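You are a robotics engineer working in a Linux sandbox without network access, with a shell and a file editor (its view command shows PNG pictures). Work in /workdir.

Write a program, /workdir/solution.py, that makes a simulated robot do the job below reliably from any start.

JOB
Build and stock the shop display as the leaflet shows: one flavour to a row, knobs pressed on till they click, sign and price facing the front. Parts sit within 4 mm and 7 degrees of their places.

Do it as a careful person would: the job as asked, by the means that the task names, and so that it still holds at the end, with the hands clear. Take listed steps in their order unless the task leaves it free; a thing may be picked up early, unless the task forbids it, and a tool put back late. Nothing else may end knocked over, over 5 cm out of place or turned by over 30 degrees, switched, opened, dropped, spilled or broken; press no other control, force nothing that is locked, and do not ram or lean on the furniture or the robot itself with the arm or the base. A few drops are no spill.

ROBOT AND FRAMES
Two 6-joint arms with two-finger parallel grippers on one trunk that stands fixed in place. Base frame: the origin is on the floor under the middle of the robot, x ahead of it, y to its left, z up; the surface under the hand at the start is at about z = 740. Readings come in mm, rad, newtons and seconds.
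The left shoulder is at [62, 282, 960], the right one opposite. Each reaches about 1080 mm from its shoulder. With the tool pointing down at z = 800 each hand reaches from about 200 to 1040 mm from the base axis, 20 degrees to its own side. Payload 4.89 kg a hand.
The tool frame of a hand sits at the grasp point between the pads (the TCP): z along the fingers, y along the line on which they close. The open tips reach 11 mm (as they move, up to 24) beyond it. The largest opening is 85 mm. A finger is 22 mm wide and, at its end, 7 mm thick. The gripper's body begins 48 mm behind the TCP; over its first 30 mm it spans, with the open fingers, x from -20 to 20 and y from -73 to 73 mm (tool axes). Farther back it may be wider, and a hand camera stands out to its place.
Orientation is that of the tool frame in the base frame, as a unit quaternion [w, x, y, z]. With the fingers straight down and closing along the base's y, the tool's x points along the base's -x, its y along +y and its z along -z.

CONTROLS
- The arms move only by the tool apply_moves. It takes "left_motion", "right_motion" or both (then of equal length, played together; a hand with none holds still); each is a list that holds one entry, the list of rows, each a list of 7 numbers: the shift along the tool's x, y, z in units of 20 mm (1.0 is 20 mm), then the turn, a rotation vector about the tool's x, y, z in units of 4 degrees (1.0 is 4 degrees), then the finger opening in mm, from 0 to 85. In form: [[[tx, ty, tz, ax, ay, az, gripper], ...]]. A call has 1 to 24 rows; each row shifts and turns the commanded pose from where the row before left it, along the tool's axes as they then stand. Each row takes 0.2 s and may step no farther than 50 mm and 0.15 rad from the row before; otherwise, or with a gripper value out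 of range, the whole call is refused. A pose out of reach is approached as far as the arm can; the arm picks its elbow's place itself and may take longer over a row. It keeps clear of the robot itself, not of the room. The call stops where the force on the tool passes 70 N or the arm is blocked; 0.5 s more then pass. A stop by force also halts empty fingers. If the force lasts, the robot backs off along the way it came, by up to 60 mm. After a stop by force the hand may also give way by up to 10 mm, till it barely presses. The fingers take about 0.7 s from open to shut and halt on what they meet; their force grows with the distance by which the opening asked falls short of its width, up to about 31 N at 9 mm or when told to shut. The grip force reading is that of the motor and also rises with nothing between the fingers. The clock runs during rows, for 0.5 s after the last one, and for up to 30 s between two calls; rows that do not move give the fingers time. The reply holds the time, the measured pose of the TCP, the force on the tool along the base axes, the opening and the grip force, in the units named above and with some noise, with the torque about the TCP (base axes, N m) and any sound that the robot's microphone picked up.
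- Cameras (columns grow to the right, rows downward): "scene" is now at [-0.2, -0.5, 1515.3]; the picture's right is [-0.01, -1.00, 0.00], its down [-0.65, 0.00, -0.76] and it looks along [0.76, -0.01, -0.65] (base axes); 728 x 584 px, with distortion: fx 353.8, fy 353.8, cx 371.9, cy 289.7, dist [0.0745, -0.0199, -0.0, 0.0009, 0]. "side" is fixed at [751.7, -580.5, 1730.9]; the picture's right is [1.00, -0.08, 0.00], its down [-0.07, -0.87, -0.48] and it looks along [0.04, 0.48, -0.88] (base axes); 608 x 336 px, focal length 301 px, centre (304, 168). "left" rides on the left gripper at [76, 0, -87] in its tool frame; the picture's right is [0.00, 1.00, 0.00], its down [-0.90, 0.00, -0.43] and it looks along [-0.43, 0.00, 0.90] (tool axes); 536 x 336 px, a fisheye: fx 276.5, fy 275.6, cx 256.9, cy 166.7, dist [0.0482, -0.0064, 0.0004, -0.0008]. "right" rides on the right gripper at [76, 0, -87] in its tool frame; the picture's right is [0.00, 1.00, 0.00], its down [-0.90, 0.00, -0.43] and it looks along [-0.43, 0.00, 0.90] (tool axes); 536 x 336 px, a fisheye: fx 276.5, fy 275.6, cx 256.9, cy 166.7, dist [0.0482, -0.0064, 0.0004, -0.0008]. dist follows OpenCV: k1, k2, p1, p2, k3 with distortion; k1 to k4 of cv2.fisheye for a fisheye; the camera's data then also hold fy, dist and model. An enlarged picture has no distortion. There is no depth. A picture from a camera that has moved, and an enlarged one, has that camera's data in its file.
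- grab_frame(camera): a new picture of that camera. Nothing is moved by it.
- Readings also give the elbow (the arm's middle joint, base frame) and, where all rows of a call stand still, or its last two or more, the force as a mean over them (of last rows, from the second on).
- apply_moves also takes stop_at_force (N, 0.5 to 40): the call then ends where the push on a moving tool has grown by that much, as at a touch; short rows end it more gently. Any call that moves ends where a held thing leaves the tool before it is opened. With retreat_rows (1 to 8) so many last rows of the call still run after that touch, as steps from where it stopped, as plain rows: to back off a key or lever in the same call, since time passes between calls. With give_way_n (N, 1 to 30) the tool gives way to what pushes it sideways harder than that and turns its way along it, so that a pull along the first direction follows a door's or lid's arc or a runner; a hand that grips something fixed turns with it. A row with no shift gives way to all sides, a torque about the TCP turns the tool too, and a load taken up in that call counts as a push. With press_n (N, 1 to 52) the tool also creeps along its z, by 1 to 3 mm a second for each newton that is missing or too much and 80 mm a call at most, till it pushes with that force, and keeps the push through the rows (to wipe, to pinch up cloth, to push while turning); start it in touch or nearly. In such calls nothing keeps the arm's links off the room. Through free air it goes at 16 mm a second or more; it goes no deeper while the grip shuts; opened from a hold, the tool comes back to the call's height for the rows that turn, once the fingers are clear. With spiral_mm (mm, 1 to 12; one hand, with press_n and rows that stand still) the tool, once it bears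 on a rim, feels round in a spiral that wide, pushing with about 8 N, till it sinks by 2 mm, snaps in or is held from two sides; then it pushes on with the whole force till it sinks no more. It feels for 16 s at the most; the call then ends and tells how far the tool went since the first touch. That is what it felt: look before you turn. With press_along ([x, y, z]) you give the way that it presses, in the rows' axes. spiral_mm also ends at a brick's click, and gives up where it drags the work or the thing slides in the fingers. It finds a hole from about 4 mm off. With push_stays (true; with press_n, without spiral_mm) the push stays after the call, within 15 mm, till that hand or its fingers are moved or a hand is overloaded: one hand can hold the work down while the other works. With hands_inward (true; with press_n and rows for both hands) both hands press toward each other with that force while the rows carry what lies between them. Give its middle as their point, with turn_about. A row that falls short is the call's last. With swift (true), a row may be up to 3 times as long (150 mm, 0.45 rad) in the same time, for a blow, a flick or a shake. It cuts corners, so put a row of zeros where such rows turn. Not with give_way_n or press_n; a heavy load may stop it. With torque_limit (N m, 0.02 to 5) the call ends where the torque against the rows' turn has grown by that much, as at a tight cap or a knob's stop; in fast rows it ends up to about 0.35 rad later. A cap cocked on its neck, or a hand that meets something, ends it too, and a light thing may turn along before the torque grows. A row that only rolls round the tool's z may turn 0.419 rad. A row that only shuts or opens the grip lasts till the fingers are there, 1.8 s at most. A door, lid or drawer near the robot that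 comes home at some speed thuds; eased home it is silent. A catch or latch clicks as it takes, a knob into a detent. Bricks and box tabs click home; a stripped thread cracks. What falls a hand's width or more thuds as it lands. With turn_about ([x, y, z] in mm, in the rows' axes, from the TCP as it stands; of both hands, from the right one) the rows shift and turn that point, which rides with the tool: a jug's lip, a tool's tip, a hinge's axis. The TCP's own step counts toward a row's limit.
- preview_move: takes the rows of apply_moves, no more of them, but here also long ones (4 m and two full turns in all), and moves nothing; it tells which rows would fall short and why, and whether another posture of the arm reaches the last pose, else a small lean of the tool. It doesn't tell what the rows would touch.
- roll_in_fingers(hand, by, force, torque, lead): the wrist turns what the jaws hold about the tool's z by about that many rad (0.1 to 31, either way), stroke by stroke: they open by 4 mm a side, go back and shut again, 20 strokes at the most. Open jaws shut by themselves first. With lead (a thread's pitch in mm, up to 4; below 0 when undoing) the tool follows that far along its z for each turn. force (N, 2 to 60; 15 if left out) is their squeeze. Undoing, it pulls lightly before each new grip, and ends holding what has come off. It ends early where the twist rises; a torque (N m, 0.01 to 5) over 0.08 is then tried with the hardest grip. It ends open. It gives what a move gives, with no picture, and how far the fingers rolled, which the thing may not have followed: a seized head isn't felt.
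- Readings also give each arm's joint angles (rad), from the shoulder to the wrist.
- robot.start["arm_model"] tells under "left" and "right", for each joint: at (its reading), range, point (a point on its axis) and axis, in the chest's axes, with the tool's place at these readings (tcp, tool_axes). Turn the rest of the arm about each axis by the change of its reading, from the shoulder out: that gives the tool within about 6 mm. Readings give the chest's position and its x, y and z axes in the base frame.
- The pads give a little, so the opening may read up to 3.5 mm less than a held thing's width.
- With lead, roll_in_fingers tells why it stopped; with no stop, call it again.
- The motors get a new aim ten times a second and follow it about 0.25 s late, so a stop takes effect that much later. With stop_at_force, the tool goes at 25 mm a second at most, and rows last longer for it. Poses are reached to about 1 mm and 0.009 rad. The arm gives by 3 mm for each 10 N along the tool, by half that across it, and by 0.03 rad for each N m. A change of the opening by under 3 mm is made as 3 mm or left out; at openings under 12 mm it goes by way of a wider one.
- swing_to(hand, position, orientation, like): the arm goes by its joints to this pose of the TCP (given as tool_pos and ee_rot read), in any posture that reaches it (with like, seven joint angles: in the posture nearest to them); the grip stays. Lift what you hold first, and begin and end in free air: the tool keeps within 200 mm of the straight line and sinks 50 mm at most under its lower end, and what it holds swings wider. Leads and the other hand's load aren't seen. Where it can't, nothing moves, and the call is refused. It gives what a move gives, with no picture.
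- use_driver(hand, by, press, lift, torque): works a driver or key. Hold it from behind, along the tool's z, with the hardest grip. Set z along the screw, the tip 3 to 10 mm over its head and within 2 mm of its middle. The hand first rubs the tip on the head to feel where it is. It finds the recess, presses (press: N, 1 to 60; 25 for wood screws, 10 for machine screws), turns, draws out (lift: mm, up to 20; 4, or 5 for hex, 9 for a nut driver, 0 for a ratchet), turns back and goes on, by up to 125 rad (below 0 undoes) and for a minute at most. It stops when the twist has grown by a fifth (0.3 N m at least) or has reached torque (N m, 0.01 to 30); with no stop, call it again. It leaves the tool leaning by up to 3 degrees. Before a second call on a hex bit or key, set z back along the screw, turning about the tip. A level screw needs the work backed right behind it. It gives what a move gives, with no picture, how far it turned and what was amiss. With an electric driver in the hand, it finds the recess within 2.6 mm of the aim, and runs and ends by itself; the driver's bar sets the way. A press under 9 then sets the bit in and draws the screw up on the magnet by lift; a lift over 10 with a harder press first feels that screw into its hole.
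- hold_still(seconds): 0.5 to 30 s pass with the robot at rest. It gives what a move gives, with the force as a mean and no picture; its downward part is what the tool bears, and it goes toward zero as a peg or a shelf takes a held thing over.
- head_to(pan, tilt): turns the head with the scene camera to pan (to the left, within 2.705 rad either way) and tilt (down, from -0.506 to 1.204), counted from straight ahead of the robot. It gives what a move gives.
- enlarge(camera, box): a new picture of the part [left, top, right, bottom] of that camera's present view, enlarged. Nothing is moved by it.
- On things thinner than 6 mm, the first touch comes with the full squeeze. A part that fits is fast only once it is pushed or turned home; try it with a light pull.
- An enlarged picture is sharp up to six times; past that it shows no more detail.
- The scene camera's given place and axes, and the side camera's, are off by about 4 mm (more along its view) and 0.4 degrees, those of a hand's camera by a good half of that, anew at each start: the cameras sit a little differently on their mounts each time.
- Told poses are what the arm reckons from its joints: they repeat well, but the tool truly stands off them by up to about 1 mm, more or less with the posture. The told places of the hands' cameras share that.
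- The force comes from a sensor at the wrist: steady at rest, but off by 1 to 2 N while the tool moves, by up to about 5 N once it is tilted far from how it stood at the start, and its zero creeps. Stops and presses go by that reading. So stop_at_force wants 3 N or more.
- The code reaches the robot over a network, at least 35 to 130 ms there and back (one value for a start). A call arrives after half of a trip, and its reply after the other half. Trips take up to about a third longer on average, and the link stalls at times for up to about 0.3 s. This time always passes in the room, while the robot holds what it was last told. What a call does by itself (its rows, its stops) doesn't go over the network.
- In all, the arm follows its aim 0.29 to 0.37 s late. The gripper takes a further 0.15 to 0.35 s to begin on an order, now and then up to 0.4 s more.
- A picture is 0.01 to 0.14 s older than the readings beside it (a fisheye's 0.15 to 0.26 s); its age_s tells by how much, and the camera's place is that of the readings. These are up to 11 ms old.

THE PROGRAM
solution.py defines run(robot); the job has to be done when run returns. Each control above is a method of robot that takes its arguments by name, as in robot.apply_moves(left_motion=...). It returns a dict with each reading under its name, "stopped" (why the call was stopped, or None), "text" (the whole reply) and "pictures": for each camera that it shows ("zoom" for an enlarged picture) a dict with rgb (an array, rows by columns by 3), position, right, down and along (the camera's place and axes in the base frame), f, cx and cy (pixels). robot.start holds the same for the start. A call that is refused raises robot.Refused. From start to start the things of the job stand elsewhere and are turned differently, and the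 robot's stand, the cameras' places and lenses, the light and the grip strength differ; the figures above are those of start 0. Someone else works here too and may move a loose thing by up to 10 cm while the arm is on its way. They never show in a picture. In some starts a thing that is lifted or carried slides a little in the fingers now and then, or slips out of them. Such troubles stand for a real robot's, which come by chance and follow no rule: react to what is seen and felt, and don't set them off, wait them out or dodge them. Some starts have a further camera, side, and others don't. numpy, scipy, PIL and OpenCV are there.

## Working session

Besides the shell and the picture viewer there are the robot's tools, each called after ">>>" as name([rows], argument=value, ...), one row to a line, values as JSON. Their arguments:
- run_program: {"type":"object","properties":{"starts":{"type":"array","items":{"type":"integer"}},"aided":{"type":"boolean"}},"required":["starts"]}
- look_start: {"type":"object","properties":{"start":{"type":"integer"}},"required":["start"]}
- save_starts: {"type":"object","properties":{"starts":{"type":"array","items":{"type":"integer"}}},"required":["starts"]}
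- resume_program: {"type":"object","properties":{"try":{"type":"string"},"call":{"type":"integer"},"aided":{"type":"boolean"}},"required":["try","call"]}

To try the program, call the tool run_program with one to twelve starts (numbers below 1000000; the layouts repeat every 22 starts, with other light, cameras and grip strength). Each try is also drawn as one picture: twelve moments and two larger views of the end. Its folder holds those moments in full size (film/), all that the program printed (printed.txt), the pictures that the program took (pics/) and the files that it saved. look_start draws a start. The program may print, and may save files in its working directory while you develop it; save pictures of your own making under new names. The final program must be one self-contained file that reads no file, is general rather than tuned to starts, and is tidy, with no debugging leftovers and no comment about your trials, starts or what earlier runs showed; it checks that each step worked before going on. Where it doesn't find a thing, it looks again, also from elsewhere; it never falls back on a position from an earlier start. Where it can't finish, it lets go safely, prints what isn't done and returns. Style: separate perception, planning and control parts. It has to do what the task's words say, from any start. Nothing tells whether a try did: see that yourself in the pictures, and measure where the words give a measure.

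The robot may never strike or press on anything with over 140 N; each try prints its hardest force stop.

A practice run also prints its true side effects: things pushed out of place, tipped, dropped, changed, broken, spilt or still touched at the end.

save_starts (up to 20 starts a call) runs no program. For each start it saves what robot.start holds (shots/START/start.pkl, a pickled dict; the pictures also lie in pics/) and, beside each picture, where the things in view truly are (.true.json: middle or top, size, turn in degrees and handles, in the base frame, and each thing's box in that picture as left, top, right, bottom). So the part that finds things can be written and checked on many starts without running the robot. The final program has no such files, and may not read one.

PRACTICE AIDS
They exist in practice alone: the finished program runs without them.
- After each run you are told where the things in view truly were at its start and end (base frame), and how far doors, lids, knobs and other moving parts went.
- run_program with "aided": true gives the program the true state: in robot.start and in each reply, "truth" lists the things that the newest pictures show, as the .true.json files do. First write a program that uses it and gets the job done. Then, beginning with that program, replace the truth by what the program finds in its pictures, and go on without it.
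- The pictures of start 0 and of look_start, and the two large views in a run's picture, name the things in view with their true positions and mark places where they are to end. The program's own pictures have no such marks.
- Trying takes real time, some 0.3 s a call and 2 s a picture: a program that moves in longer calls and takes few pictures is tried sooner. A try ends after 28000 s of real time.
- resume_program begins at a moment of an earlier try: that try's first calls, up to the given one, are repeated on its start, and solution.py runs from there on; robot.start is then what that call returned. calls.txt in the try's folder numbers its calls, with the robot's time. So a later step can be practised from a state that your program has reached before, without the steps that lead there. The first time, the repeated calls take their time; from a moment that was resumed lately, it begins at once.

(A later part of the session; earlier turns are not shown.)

```bash
cd /workdir; wc -l src/*.py; cat src/a_geometry.py src/b_kit.py
```

```text
  207 src/a_geometry.py
  163 src/b_kit.py
  117 src/c_robot.py
  463 src/d_perception.py
  229 src/d_world.py
  375 src/e_planning.py
  112 src/f_control.py
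  286 src/g_job.py
   28 src/z_debug.py
 1980 total
"""Build and stock the shop display shown on the leaflet.

The file has five parts: geometry, models of the kit and the robot, perception,
planning and control.  Lengths are in mm and angles in rad; poses are 4 x 4 matrices.
"""
import itertools
from dataclasses import dataclass, field
from functools import cached_property, lru_cache

import cv2
import numpy as np
from scipy.spatial.transform import Rotation

# ======================================================================================
# Geometry
# ======================================================================================

DEG = np.pi / 180
EX, EY, EZ = np.eye(3)


def make_pose(position=(0, 0, 0), rotation=None):
    pose = np.eye(4)
    pose[:3, 3] = position
    if rotation is not None:
        pose[:3, :3] = rotation
    return pose


def shift(x=0.0, y=0.0, z=0.0):
    return make_pose((x, y, z))


def turn(rotvec, about=(0, 0, 0)):
    rotation = Rotation.from_rotvec(rotvec).as_matrix()
    return make_pose(about - rotation @ about, rotation)


def flat_pose(x, y, z, yaw):
    return shift(x, y, z) @ turn(EZ * yaw)


def inverse(pose):
    return make_pose(-pose[:3, :3].T @ pose[:3, 3], pose[:3, :3].T)


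def transform(pose, points):
    """Points moved by one pose, or by each pose of a stack."""
    points = np.asarray(points, float)
    offset = pose[..., None, :3, 3] if pose.ndim > 2 else pose[:3, 3]
    return points @ np.swapaxes(pose[..., :3, :3], -1, -2) + offset


def rotvec_of(pose):
    return Rotation.from_matrix(pose[..., :3, :3]).as_rotvec()


def yaw_of(pose):
    return np.arctan2(pose[..., 1, 0], pose[..., 0, 0])


def wrap(angle, period=2 * np.pi):
    return (angle + period / 2) % period - period / 2


def length(vectors):
    return np.linalg.norm(vectors, axis=-1)


def unit(vectors):
    return vectors / np.maximum(length(vectors)[..., None], 1e-9)


def dot(a, b):
    return np.sum(a * b, axis=-1)


def angle_between(a, b):
    return np.arctan2(length(np.cross(a, b)), dot(a, b))


def swing(a, b):
    """Rotation vector of the shortest turn from direction a to direction b."""
    return unit(np.cross(a, b)) * angle_between(a, b)


def spread(half, step):
    """Evenly spaced values from -half to half, no farther apart than step."""
    count = int(np.ceil(2 * half / step - 1e-6)) + 1
    return np.linspace(-half, half, count) if count > 1 else np.zeros(1)


def lattice(*axes):
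    return np.stack(np.meshgrid(*axes, indexing="ij"), -1).reshape(-1, len(axes))


def ring(count):
    angles = (np.arange(count) + 0.5) * 2 * np.pi / count
    return np.stack([np.cos(angles), np.sin(angles), np.zeros(count)], -1)


@dataclass
class Solid:
    """A box, or a cylinder along its own z."""
    pose: np.ndarray
    half: np.ndarray
    round: bool = False
    colours: tuple = ()
    fillets: tuple = (0.0, 0.0)

    def moved(self, pose):
        return Solid(pose @ self.pose, self.half, self.round, self.colours, self.fillets)

    def corners(self):
        if self.round:
            local = np.vstack([ring(12) + EZ, ring(12) - EZ])
        else:
            local = lattice(*[(-1, 1)] * 3)
        return transform(self.pose, local * self.half)

    def distance(self, points):
        gap = np.abs(transform(inverse(self.pose), points))
        if self.round:
            gap = np.stack([length(gap[:, :2]), gap[:, 2]], -1) - self.half[1:]
        else:
            gap = gap - self.half
        return length(np.maximum(gap, 0)) + np.minimum(gap.max(-1), 0)

    def hides(self, eye, points, grow=0.0):
        """Whether the solid, grown by a margin, lies between the eye and each point."""
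        back = inverse(self.pose)
        start = transform(back, eye)
        ray = transform(back, points) - start
        ray = np.where(np.abs(ray) < 1e-9, 1e-9, ray)
        half = self.half + grow
        low, high = (-half - start) / ray, (half - start) / ray
        enter, leave = np.minimum(low, high), np.maximum(low, high)
        if self.round:
            a, b = dot(ray[:, :2], ray[:, :2]), ray[:, :2] @ start[:2]
            square = b * b - a * (start[:2] @ start[:2] - half[0] ** 2)
            root = np.sqrt(np.maximum(square, 0))
            enter[:, 0], leave[:, 0] = (-b - root) / a, (-b + root) / a
        enter, leave = enter.max(-1), leave.min(-1)
        return (enter < leave) & (enter < 1) & (enter > 0)

    def spheres(self):
        """Rows of centre and radius that fill the solid, its corners included."""
        radius = self.half.min()
        step = max(1.7 * radius, 6.0)
        centres = lattice(*[spread(half - radius, step) for half in self.half])
        if self.round:
            centres = centres[length(centres[:, :2]) <= self.half[0] - radius + 1e-6]
        corners = self.corners()
        return np.vstack([np.c_[transform(self.pose, centres), np.full(len(centres), radius)],
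                          np.c_[corners, np.zeros(len(corners))]])


def box(xs, ys, zs, *colours, fillet=0.0):
    spans = np.array([xs, ys, zs], float)
    return Solid(make_pose(spans.mean(1)), np.abs(spans[:, 1] - spans[:, 0]) / 2, False, colours,
                 (fillet, fillet))


def cylinder(x, y, zs, diameter, *colours, fillets=(0.0, 0.0)):
    half = np.array([diameter, diameter, zs[1] - zs[0]]) / 2
    return Solid(shift(x, y, np.mean(zs)), half, True, colours, fillets)


def bar(start, end, width, depth=None):
    """A cylinder from start to end or, given a depth, a box."""
    start, end = np.asarray(start, float), np.asarray(end, float)
    along = end - start
    pose = make_pose((start + end) / 2) @ turn(swing(EZ, along * np.sign(along[2] or 1)))
    return Solid(pose, np.array([width, depth or width, length(along)]) / 2, depth is None)


def hidden(solids, eye, points, grow=0.0):
    """Whether any of the solids lies between the eye and each point."""
    result = np.zeros(len(points), bool)
    rays = unit(points - eye)
    for solid in solids:
        middle = solid.pose[:3, 3] - eye
        reach = length(solid.half + grow)
        near = np.flatnonzero((middle @ middle - (rays @ middle) ** 2 < reach ** 2) & ~result)
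        if len(near):
            result[near] = solid.hides(eye, points[near], grow)
    return result


def clearance(solids, centres, radii, limit=30.0):
    """Least gap, up to limit, between the solids and each set of spheres in a stack."""
    count, size = centres.shape[:2]
    points, radii = centres.reshape(-1, 3), np.tile(radii, count)
    gaps = np.full(len(points), limit)
    bounds = [(corners.min(0) - 1, corners.max(0) + 1) for corners in (s.corners() for s in solids)]
    top = max((high[2] for _, high in bounds), default=-np.inf)
    low_ones = np.flatnonzero(points[:, 2] - radii < top + limit)
    points, radii = points[low_ones], radii[low_ones]
    x, y, z = points.T
    reach = radii + limit
    for solid, (low, high) in zip(solids, bounds):
        near = np.flatnonzero((y + reach > low[1]) & (y - reach < high[1]) & (x + reach > low[0])
                              & (x - reach < high[0]) & (z - reach < high[2]))
        if len(near):
            found = solid.distance(points[near]) - radii[near]
            gaps[low_ones[near]] = np.minimum(gaps[low_ones[near]], found)
    return gaps.reshape(count, size).min(1)


# ======================================================================================
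# Model of the kit.  Each part has its origin in the middle of its underside,
# x along its length and its front toward -y.
# ======================================================================================

TABLE = 740.0
PEG_X, MIDDLE_ROW, BACK_ROW, BASE_ROW, SLOT_ROW = 118.0, 15.0, 81.0, -51.0, -97.0
POCKET_XS, POCKET_DEPTH = (-68.0, 0.0, 68.0), 8.0
BASE_HEIGHT, SHELF_HEIGHT = 20.0, 12.0
SHORT_HEIGHT, TALL_HEIGHT, PEG_LENGTH, PIN_LENGTH = 24.0, 58.0, 13.0, 25.0


@dataclass(eq=False)
class Kind:
    """Shape and colours of a part.  It looks the same after a turn by period; 0 means round."""
    name: str
    solids: list
    period: float = 0.0
    hollows: tuple = ()
    labels: tuple = ()

    @cached_property
    def corners(self):
        return np.vstack([solid.corners() for solid in self.solids])

    @cached_property
    def spheres(self):
        return np.vstack([solid.spheres() for solid in self.solids])

    @cached_property
    def middle(self):
        return (self.corners.min(0) + self.corners.max(0)) / 2

    @cached_property
    def size(self):
        return np.ptp(self.corners, axis=0)


def pockets(y, top):
    return [cylinder(x, y, (top - POCKET_DEPTH, top), 48.6, "wood") for x in POCKET_XS]


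def post(name, height, colour):
    return Kind(name, [cylinder(0, 0, (0, height), 24, colour, fillets=(1, 1)),
                       cylinder(0, 0, (height, height + PIN_LENGTH), 8, "brown", fillets=(0, 1))])


def tub(name, colour):
    return Kind(name, [cylinder(0, 0, (40, 52), 52, colour, fillets=(1, 1.5)),
                       cylinder(0, 0, (0, 40), 47)],
                labels=[cylinder(0, 0, (52, 52.1), 43, colour, "white"),
                        cylinder(0, 0, (52, 52.2), 28, "white", "print")])


BASE = Kind("base",
            [box((-135, 135), (-112, 112), (0, BASE_HEIGHT), "wood")]
            + [cylinder(x, y, (BASE_HEIGHT, BASE_HEIGHT + PEG_LENGTH), 8, "brown", fillets=(0, 1))
               for x in (-PEG_X, PEG_X) for y in (MIDDLE_ROW, BACK_ROW)], 2 * np.pi,
            hollows=pockets(BASE_ROW, BASE_HEIGHT)
            + [box((-40.8, 40.8), (SLOT_ROW - 7.8, SLOT_ROW + 7.8),
                   (BASE_HEIGHT - POCKET_DEPTH, BASE_HEIGHT), "wood")])
SHELF = Kind("shelf", [box((-135, 135), (-29, 29), (0, SHELF_HEIGHT), "wood")], np.pi,
             hollows=pockets(0, SHELF_HEIGHT)
             + [cylinder(x, 0, (0, SHELF_HEIGHT), 9.6, "wood") for x in (-PEG_X, PEG_X)])
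SHORT_POST = post("short post", SHORT_HEIGHT, "brown")
TALL_POST = post("tall post", TALL_HEIGHT, "green")
KNOB = Kind("knob", [cylinder(0, 0, (0, 19), 22, "orange", fillets=(1, 3))])
SIGN = Kind("header sign",
            [box((-130, 130), (-5, 5), (67, 114), "green")]
            + [cylinder(x, 0, zs, diameter, "green") for x in (-PEG_X, PEG_X)
               for zs, diameter in (((0, 16), 28), ((16, 67), 10))], 2 * np.pi,
            labels=[box((-128, 128), (-5.1, -5), (69, 112), "white", "print")])
PRICE = Kind("price block", [box((-40, 40), (-7, 7), (0, 32), "blue")], 2 * np.pi,
             labels=[box((-39, 39), (-7.1, -7), (1, 31), "white", "red")])
YELLOW_TUB, RED_TUB, BROWN_TUB = (tub(colour + " tub", colour) for colour in ("yellow", "red", "brown"))
LEAFLET = Kind("leaflet",
               [box((-212, 212), (0, 3), (0, 304), "white", "wood", "print").moved(shift(y=-95) @ turn(EX * -30.5 * DEG)),
                box((-212, 212), (-3, 0), (0, 262), "white").moved(shift(y=97) @ turn(EX * 8 * DEG))], 2 * np.pi)

KIT = {BASE: 1, SHELF: 2, LEAFLET: 1, SIGN: 1, YELLOW_TUB: 3, RED_TUB: 3, BROWN_TUB: 3, PRICE: 1,
       TALL_POST: 2, SHORT_POST: 2, KNOB: 2}


@dataclass(eq=False)
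class Thing:
    kind: Kind
    pose: np.ndarray

    def solids(self):
        return [solid.moved(self.pose) for solid in self.kind.solids]

    def middle(self):
        return transform(self.pose, self.kind.middle)


def solids_of(things):
    return [solid for thing in things for solid in thing.solids()]


@dataclass(eq=False)
class Place:
    """Where a part belongs, in the base's frame, how deep it goes in and what carries it."""
    name: str
    kind: Kind
    pose: np.ndarray
    depth: float
    supports: tuple = ()
    thing: Thing = None


def leaflet_steps():
    """The places in the display, grouped by the leaflet's steps from the second on."""
    sides = (("left", -PEG_X), ("right", PEG_X))
    middle, top = BASE_HEIGHT + SHORT_HEIGHT, BASE_HEIGHT + TALL_HEIGHT
    stub = PIN_LENGTH - SHELF_HEIGHT

    def posts(kind, y):
        return [Place(f"{side} {kind.name}", kind, shift(x, y, BASE_HEIGHT), PEG_LENGTH) for side, x in sides]

    def row(kind, y, level, *supports):
        return [Place(f"{side} {kind.name}", kind, shift(x, y, level - POCKET_DEPTH), POCKET_DEPTH, supports)
                for side, x in zip(("left", "middle", "right"), POCKET_XS)][::-1]

    tall, short = posts(TALL_POST, BACK_ROW), posts(SHORT_POST, MIDDLE_ROW)
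    middle_shelf = Place("middle shelf", SHELF, shift(0, MIDDLE_ROW, middle), PIN_LENGTH, tuple(short))
    top_shelf = Place("top shelf", SHELF, shift(0, BACK_ROW, top), PIN_LENGTH, tuple(tall))
    knobs = [Place(f"{side} knob", KNOB, shift(x, MIDDLE_ROW, middle + SHELF_HEIGHT), stub, (under,))
             for (side, x), under in zip(sides, short)]
    return [tall + short,
            [middle_shelf, top_shelf],
            knobs,
            row(YELLOW_TUB, BACK_ROW, top + SHELF_HEIGHT, top_shelf),
            row(RED_TUB, MIDDLE_ROW, middle + SHELF_HEIGHT, middle_shelf),
            row(BROWN_TUB, BASE_ROW, BASE_HEIGHT),
            [Place("price block", PRICE, shift(0, SLOT_ROW, BASE_HEIGHT - POCKET_DEPTH), POCKET_DEPTH),
             Place("header sign", SIGN, shift(0, BACK_ROW, top + SHELF_HEIGHT), stub, tuple(tall))]]


def equivalents(kind, pose, count=36):
    """The poses in which a kind looks the same as in the given one."""
    angles = np.arange(0, 2 * np.pi - 1e-6, kind.period or 2 * np.pi / count)
    return pose @ resting(np.c_[np.zeros((len(angles), 2)), angles], shift(z=-TABLE))


def resting(spots, rest):
    """Poses on the table from rows of x, y and yaw, for a thing that rests in the given way."""
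    poses = np.tile(np.eye(4), (len(spots), 1, 1))
    poses[:, :2, 3], poses[:, 2, 3] = spots[:, :2], TABLE
    poses[:, 0, 0] = poses[:, 1, 1] = np.cos(spots[:, 2])
    poses[:, 1, 0] = np.sin(spots[:, 2])
    poses[:, 0, 1] = -poses[:, 1, 0]
    return poses @ rest


def misfit(kind, pose, goal):
    """How far a part is from a pose: its middle in mm, and its turn in rad."""
    error = inverse(goal) @ pose
    turned = angle_between(error[:3, 2], EZ)
    if kind.period:
        turned = np.hypot(turned, wrap(yaw_of(error), kind.period))
    return length(transform(error, kind.middle) - kind.middle), turned
```

```bash
cd /workdir; cat src/c_robot.py src/d_perception.py
```

```text
# ======================================================================================
# Model of the robot
# ======================================================================================

UPPER_ARM, FOREARM, WRIST_LINK, TOOL_LINK, SIDE_OFFSET = 425.0, 392.0, 100.0, 241.9, 134.0
FULL_OPENING = 85.0
PAD_HALF_WIDTH = 11.0
CAMERA_IN_TOOL = make_pose((76.3, 0, -86.5), np.array([[0, -0.9026, -0.4305], [1, 0, 0],
                                                       [0, -0.4305, 0.9026]]))


def tool_poses(coordinates):
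    """Poses from rows of x, y, z, yaw, roll and tilt.

    With all angles zero the fingers point down and close along y.  Tilt leans them about
    the line on which they close, away from the hand's camera.
    """
    coordinates = np.asarray(coordinates, float)
    rows = coordinates.reshape(-1, 6)
    poses = np.tile(np.eye(4), (len(rows), 1, 1))
    poses[:, :3, 3] = rows[:, :3]
    angles = np.c_[rows[:, 3:5], np.pi - rows[:, 5]]
    poses[:, :3, :3] = Rotation.from_euler("ZXY", angles).as_matrix()
    return poses.reshape(coordinates.shape[:-1] + (4, 4))


def tip_reach(opening):
    """How far the finger tips stand beyond the tool point."""
    return 24.7 - 0.97 * (57 - np.sqrt(57 ** 2 - (opening / 2 - 5) ** 2))


def finger_solids(opening):
    tip, face = tip_reach(opening), opening / 2
    solids = []
    for side in (-1, 1):
        knuckle = (0, side * (face + 26), tip - 50)
        elbow = (0, side * (58 + 0.08 * opening), -63 - 0.25 * opening)
        solids += [box((-11, 11), (side * face, side * (face + 7.5)), (tip - 37.5, tip)),
                   box((-8, 8), (side * (face + 7.5), side * (face + 14)), (tip - 40, tip - 6)),
                   bar((0, side * (face + 8), tip - 38), (0, side * 14, -80), 34, 12),
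                   bar((0, side * (face + 10), tip - 43), (0, side * (face + 33), tip - 51), 28, 12),
                   bar(knuckle, elbow, 28, 13)]
    return solids


HAND_SOLIDS = [box((-20, 20), (-26, 26), (-75, -48)),
               box((-20, 20), (-43, 43), (-102, -66)),
               box((-55, -30), (-17, 17), (-120, -83)),
               bar((36, 0, -121), (72, 0, -104), 11),
               box((-13, 13), (-17, 17), (-13, 13)).moved(shift(82, 0, -100) @ turn(EY * -25 * DEG)),
               cylinder(0, 0, (-297, -100), 78)]


class Kinematics:
    """Closed-form postures and the outline of one six-joint arm."""

    def __init__(self, name, start):
        self.name = name
        self.inward = 1 if name == "right" else -1
        self.shoulder = np.add(start["chest position"], start["arm_model"][name]["point"][0])

    def solve(self, poses):
        """The joints' centres and a few joint angles for a stack of tool poses."""
        along = poses[:, :3, 2]
        wrist = poses[:, :3, 3] - TOOL_LINK * along
        offset = wrist - self.shoulder
        distance = np.maximum(length(offset[:, :2]), SIDE_OFFSET + 1)
        heading = np.arctan2(offset[:, 1], offset[:, 0]) - self.inward * np.arcsin(SIDE_OFFSET / distance)
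        ahead = np.stack([np.cos(heading), np.sin(heading), 0 * heading], -1)
        across = self.inward * np.cross(EZ, ahead)
        pitch = np.arctan2(dot(along, ahead), -along[:, 2])
        link = np.cos(pitch)[:, None] * ahead + np.sin(pitch)[:, None] * EZ
        forearm_end = wrist - WRIST_LINK * link - SIDE_OFFSET * across
        out, up = dot(forearm_end - self.shoulder, ahead), forearm_end[:, 2] - self.shoulder[2]
        stretch = np.hypot(out, up)
        cosine = (stretch ** 2 - UPPER_ARM ** 2 - FOREARM ** 2) / (2 * UPPER_ARM * FOREARM)
        bend = np.arccos(np.clip(cosine, -1, 1))
        lean = np.arctan2(out, up) - np.arctan2(FOREARM * np.sin(bend), UPPER_ARM + FOREARM * np.cos(bend))
        elbow = self.shoulder + UPPER_ARM * (np.sin(lean)[:, None] * ahead + np.cos(lean)[:, None] * EZ)
        return dict(heading=heading, across=across, link=link, wrist=wrist, elbow=elbow,
                    forearm_end=forearm_end, stretch=stretch, splay=np.arcsin(dot(along, across)),
                    roll=np.arctan2(dot(poses[:, :3, 1], link), -dot(poses[:, :3, 0], link)))

    def slack(self, poses):
        """How many mm of reach are to spare; negative where a pose is out of reach."""
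        joints = self.solve(poses)
        usable = (np.abs(joints["roll"]) < 166 * DEG) & (np.abs(joints["splay"]) < 62 * DEG)
        spare = np.minimum(UPPER_ARM + FOREARM - 9 - joints["stretch"], joints["stretch"] - 300)
        return np.where(usable, spare, -100.0)

    def coordinates(self, pose):
        """The row for tool_poses, with the yaw on the branch that the wrist can turn through."""
        yaw, roll, pitch = Rotation.from_matrix(pose[:3, :3]).as_euler("ZXY")
        heading = self.solve(pose[None])["heading"][0]
        return np.r_[pose[:3, 3], heading + wrap(yaw - heading), roll, wrap(np.pi - pitch)]

    def links(self, poses):
        """Start, end and radius of each link behind the hand."""
        joints = self.solve(poses)
        across, elbow, end = joints["across"], joints["elbow"], joints["forearm_end"]
        return [(self.shoulder + 138 * across, elbow + 138 * across, 60),
                (elbow - 50 * across, elbow + 200 * across, 62),
                (elbow, end, 45),
                (end - 55 * across, end + SIDE_OFFSET * across, 42),
                (joints["wrist"] - (WRIST_LINK + 55) * joints["link"], joints["wrist"], 42)]

    def outline(self, pose, opening):
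        hand = [solid.moved(pose) for solid in HAND_SOLIDS + finger_solids(opening)]
        return hand + [bar(a[0], b[0], 2 * radius) for a, b, radius in self.links(pose[None])]

    def link_spheres(self, poses):
        steps = np.linspace(0, 1, 6)[None, :, None]
        links = self.links(poses)[2:]
        centres = [a[:, None] + steps * (b - a)[:, None] for a, b, _ in links]
        return np.concatenate(centres, 1), np.repeat([radius + 4.0 for *_, radius in links], 6)


# ======================================================================================
# Perception: colours
# ======================================================================================

# Logs of red over green, of blue over green and of brightness, each relative to the table.
PALETTE = {"table": (0.0, 0.0, -0.1), "white": (0.15, -0.15, 0.2), "print": (0.13, -0.45, 0.1),
           "wood": (0.31, -0.41, -0.05), "yellow": (0.35, -1.15, 0.0), "orange": (0.71, -0.85, -0.15),
           "red": (1.02, -0.23, -0.35), "brown": (0.48, -0.38, -0.7), "green": (0.07, -0.47, -0.85),
           "blue": (-0.15, 0.37, -0.55), "black": (0.16, -0.12, -0.9)}
COLOUR_SPREAD = np.array([0.06, 0.1, 0.35], np.float32)


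def colour_features(rgb):
    red, green, blue = np.moveaxis(cv2.GaussianBlur(rgb.astype(np.float32), (0, 0), 0.7) + 8, -1, 0)
    return np.log(np.stack([red / green, blue / green, red + green + blue], -1))


def table_tone(features, least_share=0.08):
    """The table's colour in a picture, or None where too little of it shows."""
    red, blue, brightness = np.moveaxis(features[::3, ::3], -1, 0)
    bluish = (red < -0.07) & (blue > -0.03) & (blue < 0.3) & (brightness > 5.2)
    return np.median(features[::3, ::3][bluish], 0) if bluish.mean() > least_share else None


class View:
    """A picture without distortion, with the camera's pose and the solids in the way."""

    def __init__(self, camera, rgb, pose, focal, centre):
        self.camera, self.rgb, self.pose = camera, rgb, pose
        self.focal, self.centre = focal, np.asarray(centre, float)
        self.blockers = []
        self.features = colour_features(rgb)
        self.tone = table_tone(self.features)

    @property
    def eye(self):
        return self.pose[:3, 3]

    @cached_property
    def chances(self):
        """For each colour of the palette, how likely each pixel is to have it."""
        relative = (self.features - self.tone) / COLOUR_SPREAD
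        fits = {}
        for name, colour in PALETTE.items():
            gap = relative - np.float32(colour) / COLOUR_SPREAD
            fits[name] = (1 + np.einsum("ijk,ijk->ij", gap, gap) / 4) ** -4
        total = sum(fits.values())
        return {name: fit / total for name, fit in fits.items()}

    @cached_property
    def smooth(self):
        return cv2.GaussianBlur(self.rgb.astype(np.float32), (0, 0), 0.8)

    def chance(self, colours):
        return sum(self.chances[colour] for colour in colours)

    def project(self, points):
        local = (points - self.eye) @ self.pose[:3, :3]
        return local[..., :2] * self.focal / np.maximum(local[..., 2:], 1.0) + self.centre

    def rays(self, pixels):
        return np.c_[(pixels - self.centre) / self.focal, np.ones(len(pixels))] @ self.pose[:3, :3].T

    def on_level(self, pixels, height):
        rays = self.rays(pixels)
        return self.eye + rays * (height - self.eye[2]) / np.minimum(rays[:, 2:], -0.05)

    def shows(self, pixels, margin=0):
        height, width = self.rgb.shape[:2]
        return np.all((pixels >= margin) & (pixels < np.array([width, height]) - 1 - margin), -1)

    def hull(self, *point_sets):
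        """Mask of the pixels inside the outline of any of the sets of points."""
        mask = np.zeros(self.rgb.shape[:2], np.uint8)
        for points in point_sets:
            if ((points - self.eye) @ self.pose[:3, 2]).min() > 5:
                cv2.fillConvexPoly(mask, cv2.convexHull(np.round(self.project(points)).astype(np.int32)), 1)
        return mask > 0

    def outline(self, solids, grow=0.0):
        return self.hull(*[Solid(solid.pose, solid.half + grow, solid.round).corners() for solid in solids])

    def accounted_for(self, thing):
        """Mask of the pixels where a thing is expected and its colours show."""
        mask = self.outline(thing.solids(), 2.5)
        if mask.any() and all(solid.colours for solid in thing.kind.solids):
            colours = {colour for solid in (*thing.kind.solids, *thing.kind.labels) for colour in solid.colours}
            mask &= self.chance(colours) > 0.25
        return mask


def stitch(views):
    """One view from several enlargements of the same camera's present view."""
    focal = min(view.focal for view in views)
    spans = [(np.array([[0, 0], view.rgb.shape[1::-1]]) - view.centre) * focal / view.focal for view in views]
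    low, high = np.min(spans, (0, 1)), np.max(spans, (0, 1))
    size = tuple(int(side) for side in high - low)
    canvas = np.zeros(size[::-1] + (3,), np.uint8)
    for view in views:
        scale = focal / view.focal
        warp = np.c_[np.eye(2) * scale, -low - view.centre * scale]
        cv2.warpAffine(view.rgb, warp, size, canvas, cv2.INTER_LINEAR, cv2.BORDER_TRANSPARENT)
    return View(views[0].camera, canvas, views[0].pose, focal, -low)


def find_table(view):
    """Corners of the table top, from the largest patch of its colour."""
    mask = (view.chances["table"] > 0.6) & ~view.outline(view.blockers, 15)
    mask = cv2.morphologyEx(mask.astype(np.uint8), cv2.MORPH_OPEN, np.ones((5, 5), np.uint8))
    contour = max(cv2.findContours(mask, cv2.RETR_EXTERNAL, cv2.CHAIN_APPROX_NONE)[0], key=cv2.contourArea)
    points = view.on_level(contour[:, 0], TABLE)[:, :2]
    return cv2.boxPoints(cv2.minAreaRect(points.astype(np.float32))).astype(float)


def inside_by(polygon, points):
    """How far each point lies inside a convex polygon."""
    sides = unit(np.roll(polygon, -1, 0) - polygon)
    normals = np.c_[-sides[:, 1], sides[:, 0]]
    normals *= np.sign(dot(normals, polygon.mean(0) - polygon))[:, None]
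    return (points[..., :2] @ normals.T - dot(normals, polygon)).min(-1)


# ======================================================================================
# Perception: finding parts by their colours
# ======================================================================================

def surface_samples(solid, count, random):
    """Points spread over a solid's faces, a little in from their edges, and their normals."""
    half = solid.half
    inner = np.maximum(half - 1.5 - max(solid.fillets) / 2, 0.5 * half)
    areas = np.array([half[1] * half[2], half[0] * half[2], half[0] * half[1]])
    axes = random.choice(3, count, p=areas / areas.sum())
    normals = np.eye(3)[axes] * random.choice((-1, 1), (count, 1))
    points = random.uniform(-1, 1, (count, 3))
    if solid.round:
        outward = unit(random.normal(size=(count, 3)) * (1, 1, 0))
        points[:, :2] = outward[:, :2] * np.sqrt(random.uniform(size=(count, 1)))
        normals = np.where(axes[:, None] < 2, outward, normals)
        points[axes < 2, :2] = 0
    else:
        points *= 1 - np.abs(normals)
    points = np.where(np.abs(normals) == 1, 0, points) * inner + normals * half
    return transform(solid.pose, points), normals @ solid.pose[:3, :3].T


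@lru_cache(maxsize=None)
def pattern_of(kind):
    """Points on a kind's surface with their normals, and the colours to expect at each."""
    random = np.random.default_rng(0)
    coloured = [solid for solid in kind.solids if solid.colours]
    shares = np.array([np.sqrt(solid.half @ np.roll(solid.half, 1)) for solid in coloured])
    palettes = sorted({solid.colours for solid in coloured + list(kind.labels)})
    rows = []
    for solid, share in zip(coloured, shares / shares.sum()):
        points, normals = surface_samples(solid, int(500 * share), random)
        layers = np.full(len(points), palettes.index(solid.colours))
        for label in kind.labels:
            layers[label.distance(points) < 0.05] = palettes.index(label.colours)
        others = [other.distance(points) > 0.5 for other in kind.solids if other is not solid]
        sunk = points - normals * (1 - np.abs(normals[:, 2:])) * min(2.0, 0.25 * solid.half.min())
        rows.append(np.c_[sunk, normals, layers][np.all(others + [layers >= 0], 0)])
    rows = random.permutation(np.vstack(rows))
    return rows[:, :3], rows[:, 3:6], rows[:, 6].astype(int), palettes


@dataclass
class Match:
    """A pose, how well the colours bear it out (-1 to 1), and the share of the thing in view."""
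    pose: np.ndarray
    score: float
    share: float

    @property
    def good(self):
        return self.share > 0.4 and self.score > max(0.25, 0.42 * self.share)


class Matcher:
    """Rates poses of one kind by the colours in a view, leaving out what else is known."""

    def __init__(self, view, kind, covered):
        self.view, self.kind = view, kind
        self.points, self.normals, self.layers, palettes = pattern_of(kind)
        unknown = covered | (view.rgb.max(-1) == 0)
        votes = [np.where(unknown, 0, 2 * view.chance(colours) - 1) for colours in palettes]
        self.votes = np.pad(np.array(votes, np.float32), ((0, 0), (1, 1), (1, 1)))
        self.main_colour = (view.chance(kind.solids[0].colours) > 0.6) & ~unknown

    def rate(self, poses, count=None):
        """For each pose: votes for it less those against, votes cast, and votes possible."""
        points = transform(poses, self.points[:count])
        normals = self.normals[:count] @ np.swapaxes(poses[:, :3, :3], 1, 2)
        weights = np.maximum(dot(normals, unit(self.view.eye - points)) - 0.1, 0)
        limits = np.array(self.votes.shape[:0:-1]) - 1
        pixels = np.clip(self.view.project(points) + 1.5, 0, limits).astype(int)
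        votes = self.votes[self.layers[:count], pixels[..., 1], pixels[..., 0]]
        return dot(weights, votes), dot(weights, votes != 0), weights.sum(1) + 1e-6

    def promising(self, points, radius):
        """Whether enough of the kind's main colour shows around each point."""
        sums = cv2.integral(self.main_colour.astype(np.uint8))
        scale = self.view.focal / length(points - self.view.eye)
        pixels, limits = self.view.project(points), self.main_colour.shape[::-1]
        (left, top), (right, bottom) = (np.clip(pixels + side * radius * scale[:, None], 0, limits).astype(int).T
                                        for side in (-1, 1))
        found = sums[bottom, right] + sums[top, left] - sums[top, right] - sums[bottom, left]
        return found / scale ** 2 > 0.5 * np.prod(np.sort(self.kind.solids[0].half)[::2])

    def best_of(self, spots, rest, keep):
        """The best few rows of x, y and yaw, sifted with more and more of the pattern."""
        for count in (16, 60, None):
            scores = np.concatenate([self.rate(resting(part, rest), count)[0]
                                     for part in np.array_split(spots, len(spots) // 20000 + 1)])
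            order = np.argsort(-scores)[:max(len(spots) // 12, 150) if count else keep]
            spots = spots[order]
        return spots

    def polish(self, spot, rest, step, yaw_step):
        for scale in (1, 1, 0.5, 0.5, 0.25, 0.25):
            offsets = lattice((-step, 0, step), (-step, 0, step), np.unique((-yaw_step, 0, yaw_step)))
            spots = spot + offsets * scale
            scores = self.rate(resting(spots, rest))[0]
            spot = spots[scores > scores.max() - 0.3].mean(0)
        return spot

    def search(self, region, rest=np.eye(4)):
        """The best match with its middle inside a convex region."""
        size = np.ptp(transform(rest, self.kind.corners), axis=0)
        period = self.kind.period if rest[2, 2] ** 2 > 0.9 else 2 * np.pi
        step = np.clip(np.sqrt(size[0] * size[1]) / 9, 4, 16)
        yaw_step = min(1.6 * step / size[:2].max(), 0.3) if period else 0
        xs, ys = (np.arange(low, high, step) for low, high in zip(region.min(0), region.max(0)))
        places = lattice(xs, ys)
        middles = np.c_[places, np.full(len(places), TABLE + size[2] / 2)]
        places = places[(inside_by(region, places) > 0) & self.promising(middles, 0.6 * size.max())]
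        if not len(places):
            return Match(None, -1.0, 0.0)
        yaws = np.arange(0, period, yaw_step) if period else np.zeros(1)
        spots = np.c_[np.repeat(places, len(yaws), 0), np.tile(yaws, len(places))]
        spots = self.best_of(spots, rest, 5)
        if period > np.pi:
            spots = np.vstack([spots, spots + (0, 0, np.pi)])
        poses = resting(np.array([self.polish(spot, rest, step / 2, yaw_step / 2) for spot in spots]), rest)
        return self.judge(poses[np.argmax(self.rate(poses)[0])])

    def near(self, pose):
        """The best match within a few mm of a pose."""
        spot = np.r_[pose[:2, 3], 0.0]
        rest = shift(-spot[0], -spot[1], -TABLE) @ pose
        spot = self.polish(spot, rest, 3.0, 4 / self.kind.size.max() if self.kind.period else 0.0)
        return self.judge(resting(spot[None], rest)[0])

    def judge(self, pose):
        net, cast, possible = np.ravel(self.rate(pose[None]))
        return Match(pose, net / possible, cast / possible)


# ======================================================================================
# Perception: exact poses from edges
# ======================================================================================

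def edge_rows(solid, step):
    """Points along a solid's edges, each edge being a tube as thick as its fillet.

    A row holds the point on the tube's axis, the tangent, the normals of the two faces
    that meet there, and the tube's radius.
    """
    half, rows = solid.half, []

    def add(points, tangents, first, second, radius):
        rows.append(np.column_stack(np.broadcast_arrays(points, tangents, first, second)
                                    + (np.full(len(points), radius),)))

    if solid.round:
        outward = ring(max(12, int(2 * np.pi * half[0] / step)))
        for end, fillet in zip((-EZ, EZ), solid.fillets):
            add(outward * (half[0] - fillet) + end * (half[2] - fillet), np.cross(EZ, outward),
                outward, end, fillet)
        axis = spread(half[2] - max(solid.fillets) - 1, step)[:, None] * EZ
        for tangent in (EZ, -EZ):
            add(axis, tangent, 0.0, 0.0, half[0])
    else:
        fillet = solid.fillets[0]
        for axis in range(3):
            tangent, across, up = np.roll(np.eye(3), -axis, 0)
            along = spread(half[axis] - 1.5, step)[:, None] * tangent
            for first, second in itertools.product((across, -across), (up, -up)):
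                add(along + (first + second) * (half - fillet), tangent, first, second, fillet)
    rows = np.vstack(rows)
    rows[:, 3:12] = (rows[:, 3:12].reshape(-1, 3) @ solid.pose[:3, :3].T).reshape(-1, 9)
    rows[:, :3] = transform(solid.pose, rows[:, :3])
    return rows


@lru_cache(maxsize=None)
def edges_of(kind):
    """Edge rows of a kind: for each solid, and for the rim of each hollow."""
    step = np.clip(kind.size.max() / 40, 1.5, 4)
    groups = [(edge_rows(solid, step), solid.colours, False) for solid in kind.solids]
    for hollow in kind.hollows:
        rows = edge_rows(hollow, step)
        on_top = np.maximum(rows[:, 8], rows[:, 11]) > 0.9
        groups.append((rows[on_top], hollow.colours, True))
    return groups


def visible_edges(rows, rim, eye):
    """Edge points seen from the eye, their normals across the line of sight, and which are outlines."""
    points, tangents, first, second = rows[:, :12].reshape(-1, 4, 3).transpose(1, 0, 2)
    toward = unit(eye - points)
    normals = unit(np.cross(tangents, toward))
    mantle = length(first) < 0.5
    facing = np.stack([dot(first, toward), dot(second, toward)])
    if rim:
        sides = np.where(first[:, 2:] > 0.9, second, first)
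        return points, -normals * np.sign(dot(normals, sides))[:, None], toward[:, 2] > 0.2, ~mantle & False
    crease = facing.min(0) > 0.1
    outline = mantle | (facing.prod(0) < 0)
    lit = np.where((facing[0] > facing[1])[:, None], first, second)
    normals *= np.where(mantle | (dot(normals, np.where(crease[:, None], lit, first + second)) > 0), 1, -1)[:, None]
    sine = np.where(mantle, rows[:, 12] / length(np.cross(eye - points, tangents)), 0)[:, None]
    normals = normals * np.sqrt(1 - np.minimum(sine, 1) ** 2) + np.cross(normals, tangents) * sine
    bulge = np.where(crease[:, None], unit(first + second), normals)
    return points + bulge * rows[:, 12:], normals, outline | (crease & (rows[:, 12] < 1.2)), outline


def sample(image, pixels):
    return cv2.remap(image, pixels.astype(np.float32), None, cv2.INTER_LINEAR, borderMode=cv2.BORDER_REPLICATE)


def seek_edges(view, points, normals, outline, colours, rim, reach):
    """How far along its normal each edge point is seen, in mm, the size of a pixel, and a weight."""
    pixels = view.project(points)
    across = view.project(points + 0.1 * normals) - pixels
    sideways = view.project(points + 0.1 * np.cross(normals, unit(points - view.eye))) - pixels
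    direction = unit(sideways)[:, ::-1] * (1, -1)
    direction *= np.sign(dot(direction, across))[:, None]
    pixel_size = 0.1 / dot(direction, across)
    step = np.maximum(reach / pixel_size, 2.5) / 16
    steps = np.arange(-17, 18)
    line = pixels[:, None] + (step[:, None] * steps)[..., None] * direction[:, None]
    nudge = (np.maximum(step, 0.8)[:, None] * direction)[:, None]
    change = sample(view.smooth, line + nudge) - sample(view.smooth, line - nudge)
    contrast = np.maximum(-change.sum(-1) / 1.7, 0) if rim else length(change)
    merit = np.sqrt(contrast) * (1 - 0.6 * (steps / 17) ** 2)
    if colours:
        chance, aside = view.chance(colours), (2.5 * direction)[:, None]
        same_beyond = sample(chance, line + aside)
        merit *= (0.1 + sample(chance, line - aside)) * np.where(outline[:, None], 1 - 0.6 * same_beyond,
                                                                 0.3 + 0.7 * same_beyond)
    peaks = (contrast[:, 1:-1] >= contrast[:, :-2]) & (contrast[:, 1:-1] > contrast[:, 2:])
    merit = merit[:, 1:-1] * peaks
    best, index = merit.argmax(1) + 1, np.arange(len(points))
    before, peak, after = (contrast[index, best + k] for k in (-1, 0, 1))
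    between = np.clip(0.5 * (after - before) / np.maximum(2 * peak - before - after, 1e-6), -0.5, 0.5)
    weight = np.clip(merit.max(1) / 2.5 - 0.3, 0, 1)
    return (steps[best] + between) * step * pixel_size, pixel_size, weight


def measure_edges(view, thing, others, reach):
    """Rows of point, normal, offset, pixel size and weight for a thing's edges that are in view."""
    eye, found = transform(inverse(thing.pose), view.eye), []
    own = [solid for solid in thing.solids() if solid.colours]
    for part, (rows, colours, rim) in enumerate(edges_of(thing.kind)):
        points, normals, usable, outline = visible_edges(rows, rim, eye)
        points, normals = transform(thing.pose, points), normals @ thing.pose[:3, :3].T
        usable &= view.shows(view.project(points), 5)
        found.append(np.c_[points, normals, outline, np.full(len(points), part)][usable])
    found = np.vstack(found)
    probes = found[:, :3] + 1.5 * unit(view.eye - found[:, :3])
    found = found[~(hidden(own, view.eye, probes, -0.3) | hidden(others, view.eye, probes, 0.3)
                    | hidden(view.blockers, view.eye, probes, 1.0))]
    result = [np.zeros((0, 10))]
    for part, (_, colours, rim) in enumerate(edges_of(thing.kind)):
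        rows = found[found[:, 7] == part]
        if len(rows):
            seen = seek_edges(view, rows[:, :3], rows[:, 3:6], rows[:, 6] > 0, colours, rim, reach)
            result.append(np.column_stack((rows[:, :6],) + seen + (rows[:, 7],)))
    return np.vstack(result)


def small_motion(step):
    return make_pose(step[:3], Rotation.from_rotvec(step[3:]).as_matrix())


def sensitivity(frame, points, normals):
    """How far each point moves along its normal with a small motion of a frame."""
    points, normals = transform(inverse(frame), points), normals @ frame[:3, :3]
    return np.c_[normals, np.cross(points, normals)]


@dataclass(eq=False)
class Unknown:
    """Things that move as one, and how far they may be off along and about a frame's axes."""
    things: list
    frame: np.ndarray
    doubt: tuple
    agreement: float = 0.0
    count: int = 0

    @property
    def borne_out(self):
        return self.count >= 20 and self.agreement > 0.45

    def move(self, step):
        motion = self.frame @ small_motion(step) @ inverse(self.frame)
        for thing in self.things:
            thing.pose = motion @ thing.pose
        self.frame = motion @ self.frame


def fit_edges(views, unknowns, things, reach=5.0, cameras=None):
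    """Moves the unknowns till their edges lie on those in the views.

    The things are all that may stand in the way.  cameras gives, by name, the doubt in
    the mounting of each camera that is to be fitted as well.
    """
    cameras = cameras or {}
    doubts = np.ravel([unknown.doubt for unknown in unknowns] + list(cameras.values()))
    columns = {key: slice(6 * k, 6 * k + 6) for k, key in enumerate(list(unknowns) + list(cameras))}
    total = np.zeros(len(doubts))
    for reach in np.maximum(reach * np.array([1, 0.8, 0.55, 0.35, 0.22, 0.15, 0.15]), 0.7):
        blocks = []
        for unknown in unknowns:
            agreeing = []
            for view in views:
                rows = np.vstack([measure_edges(view, thing, opaque_solids(things, thing), reach)
                                  for thing in unknown.things])
                offsets, pixel_sizes, weights = rows[:, 6:9].T
                slopes = np.zeros((len(rows), len(doubts)))
                slopes[:, columns[unknown]] = sensitivity(unknown.frame, rows[:, :3], rows[:, 3:6])
                if view.camera in cameras:
                    slopes[:, columns[view.camera]] = -sensitivity(view.pose, rows[:, :3], rows[:, 3:6])
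                noise = np.hypot(0.4 * pixel_sizes, 0.12)
                trust = weights / noise ** 2 * min(1.0, 40 / max(weights.sum(), 1))
                blocks.append(np.c_[slopes, offsets, trust, np.maximum(1.5 * noise, 0.2 * reach)])
                agreeing.append((np.abs(offsets) < 3 * noise) & (weights > 0.2))
            agreeing = np.concatenate(agreeing)
            unknown.count, unknown.agreement = len(agreeing), agreeing.sum() / max(len(agreeing), 1)
        step = robust_step(np.vstack(blocks), doubts, total)
        total += step
        for unknown in unknowns:
            unknown.move(step[columns[unknown]])
        for view in views:
            if view.camera in cameras:
                view.pose = view.pose @ small_motion(step[columns[view.camera]])


def opaque_solids(things, but):
    return [solid for thing in things if thing is not but for solid in thing.solids() if solid.colours]


def robust_step(rows, doubts, so_far):
    """Least squares step for rows of slopes, offset, trust and scale, with outliers played down."""
    slopes, (offsets, trust, scales) = rows[:, :-3], rows[:, -3:].T
    step = np.zeros(len(doubts))
    for widening in (4, 2, 1, 1):
        weights = trust / (1 + ((offsets - slopes @ step) / (widening * scales)) ** 2)
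        step = np.linalg.solve(slopes.T @ (slopes * weights[:, None]) + np.diag(doubts ** -2.0),
                               slopes.T @ (weights * offsets) - so_far / doubts ** 2)
    return step
```

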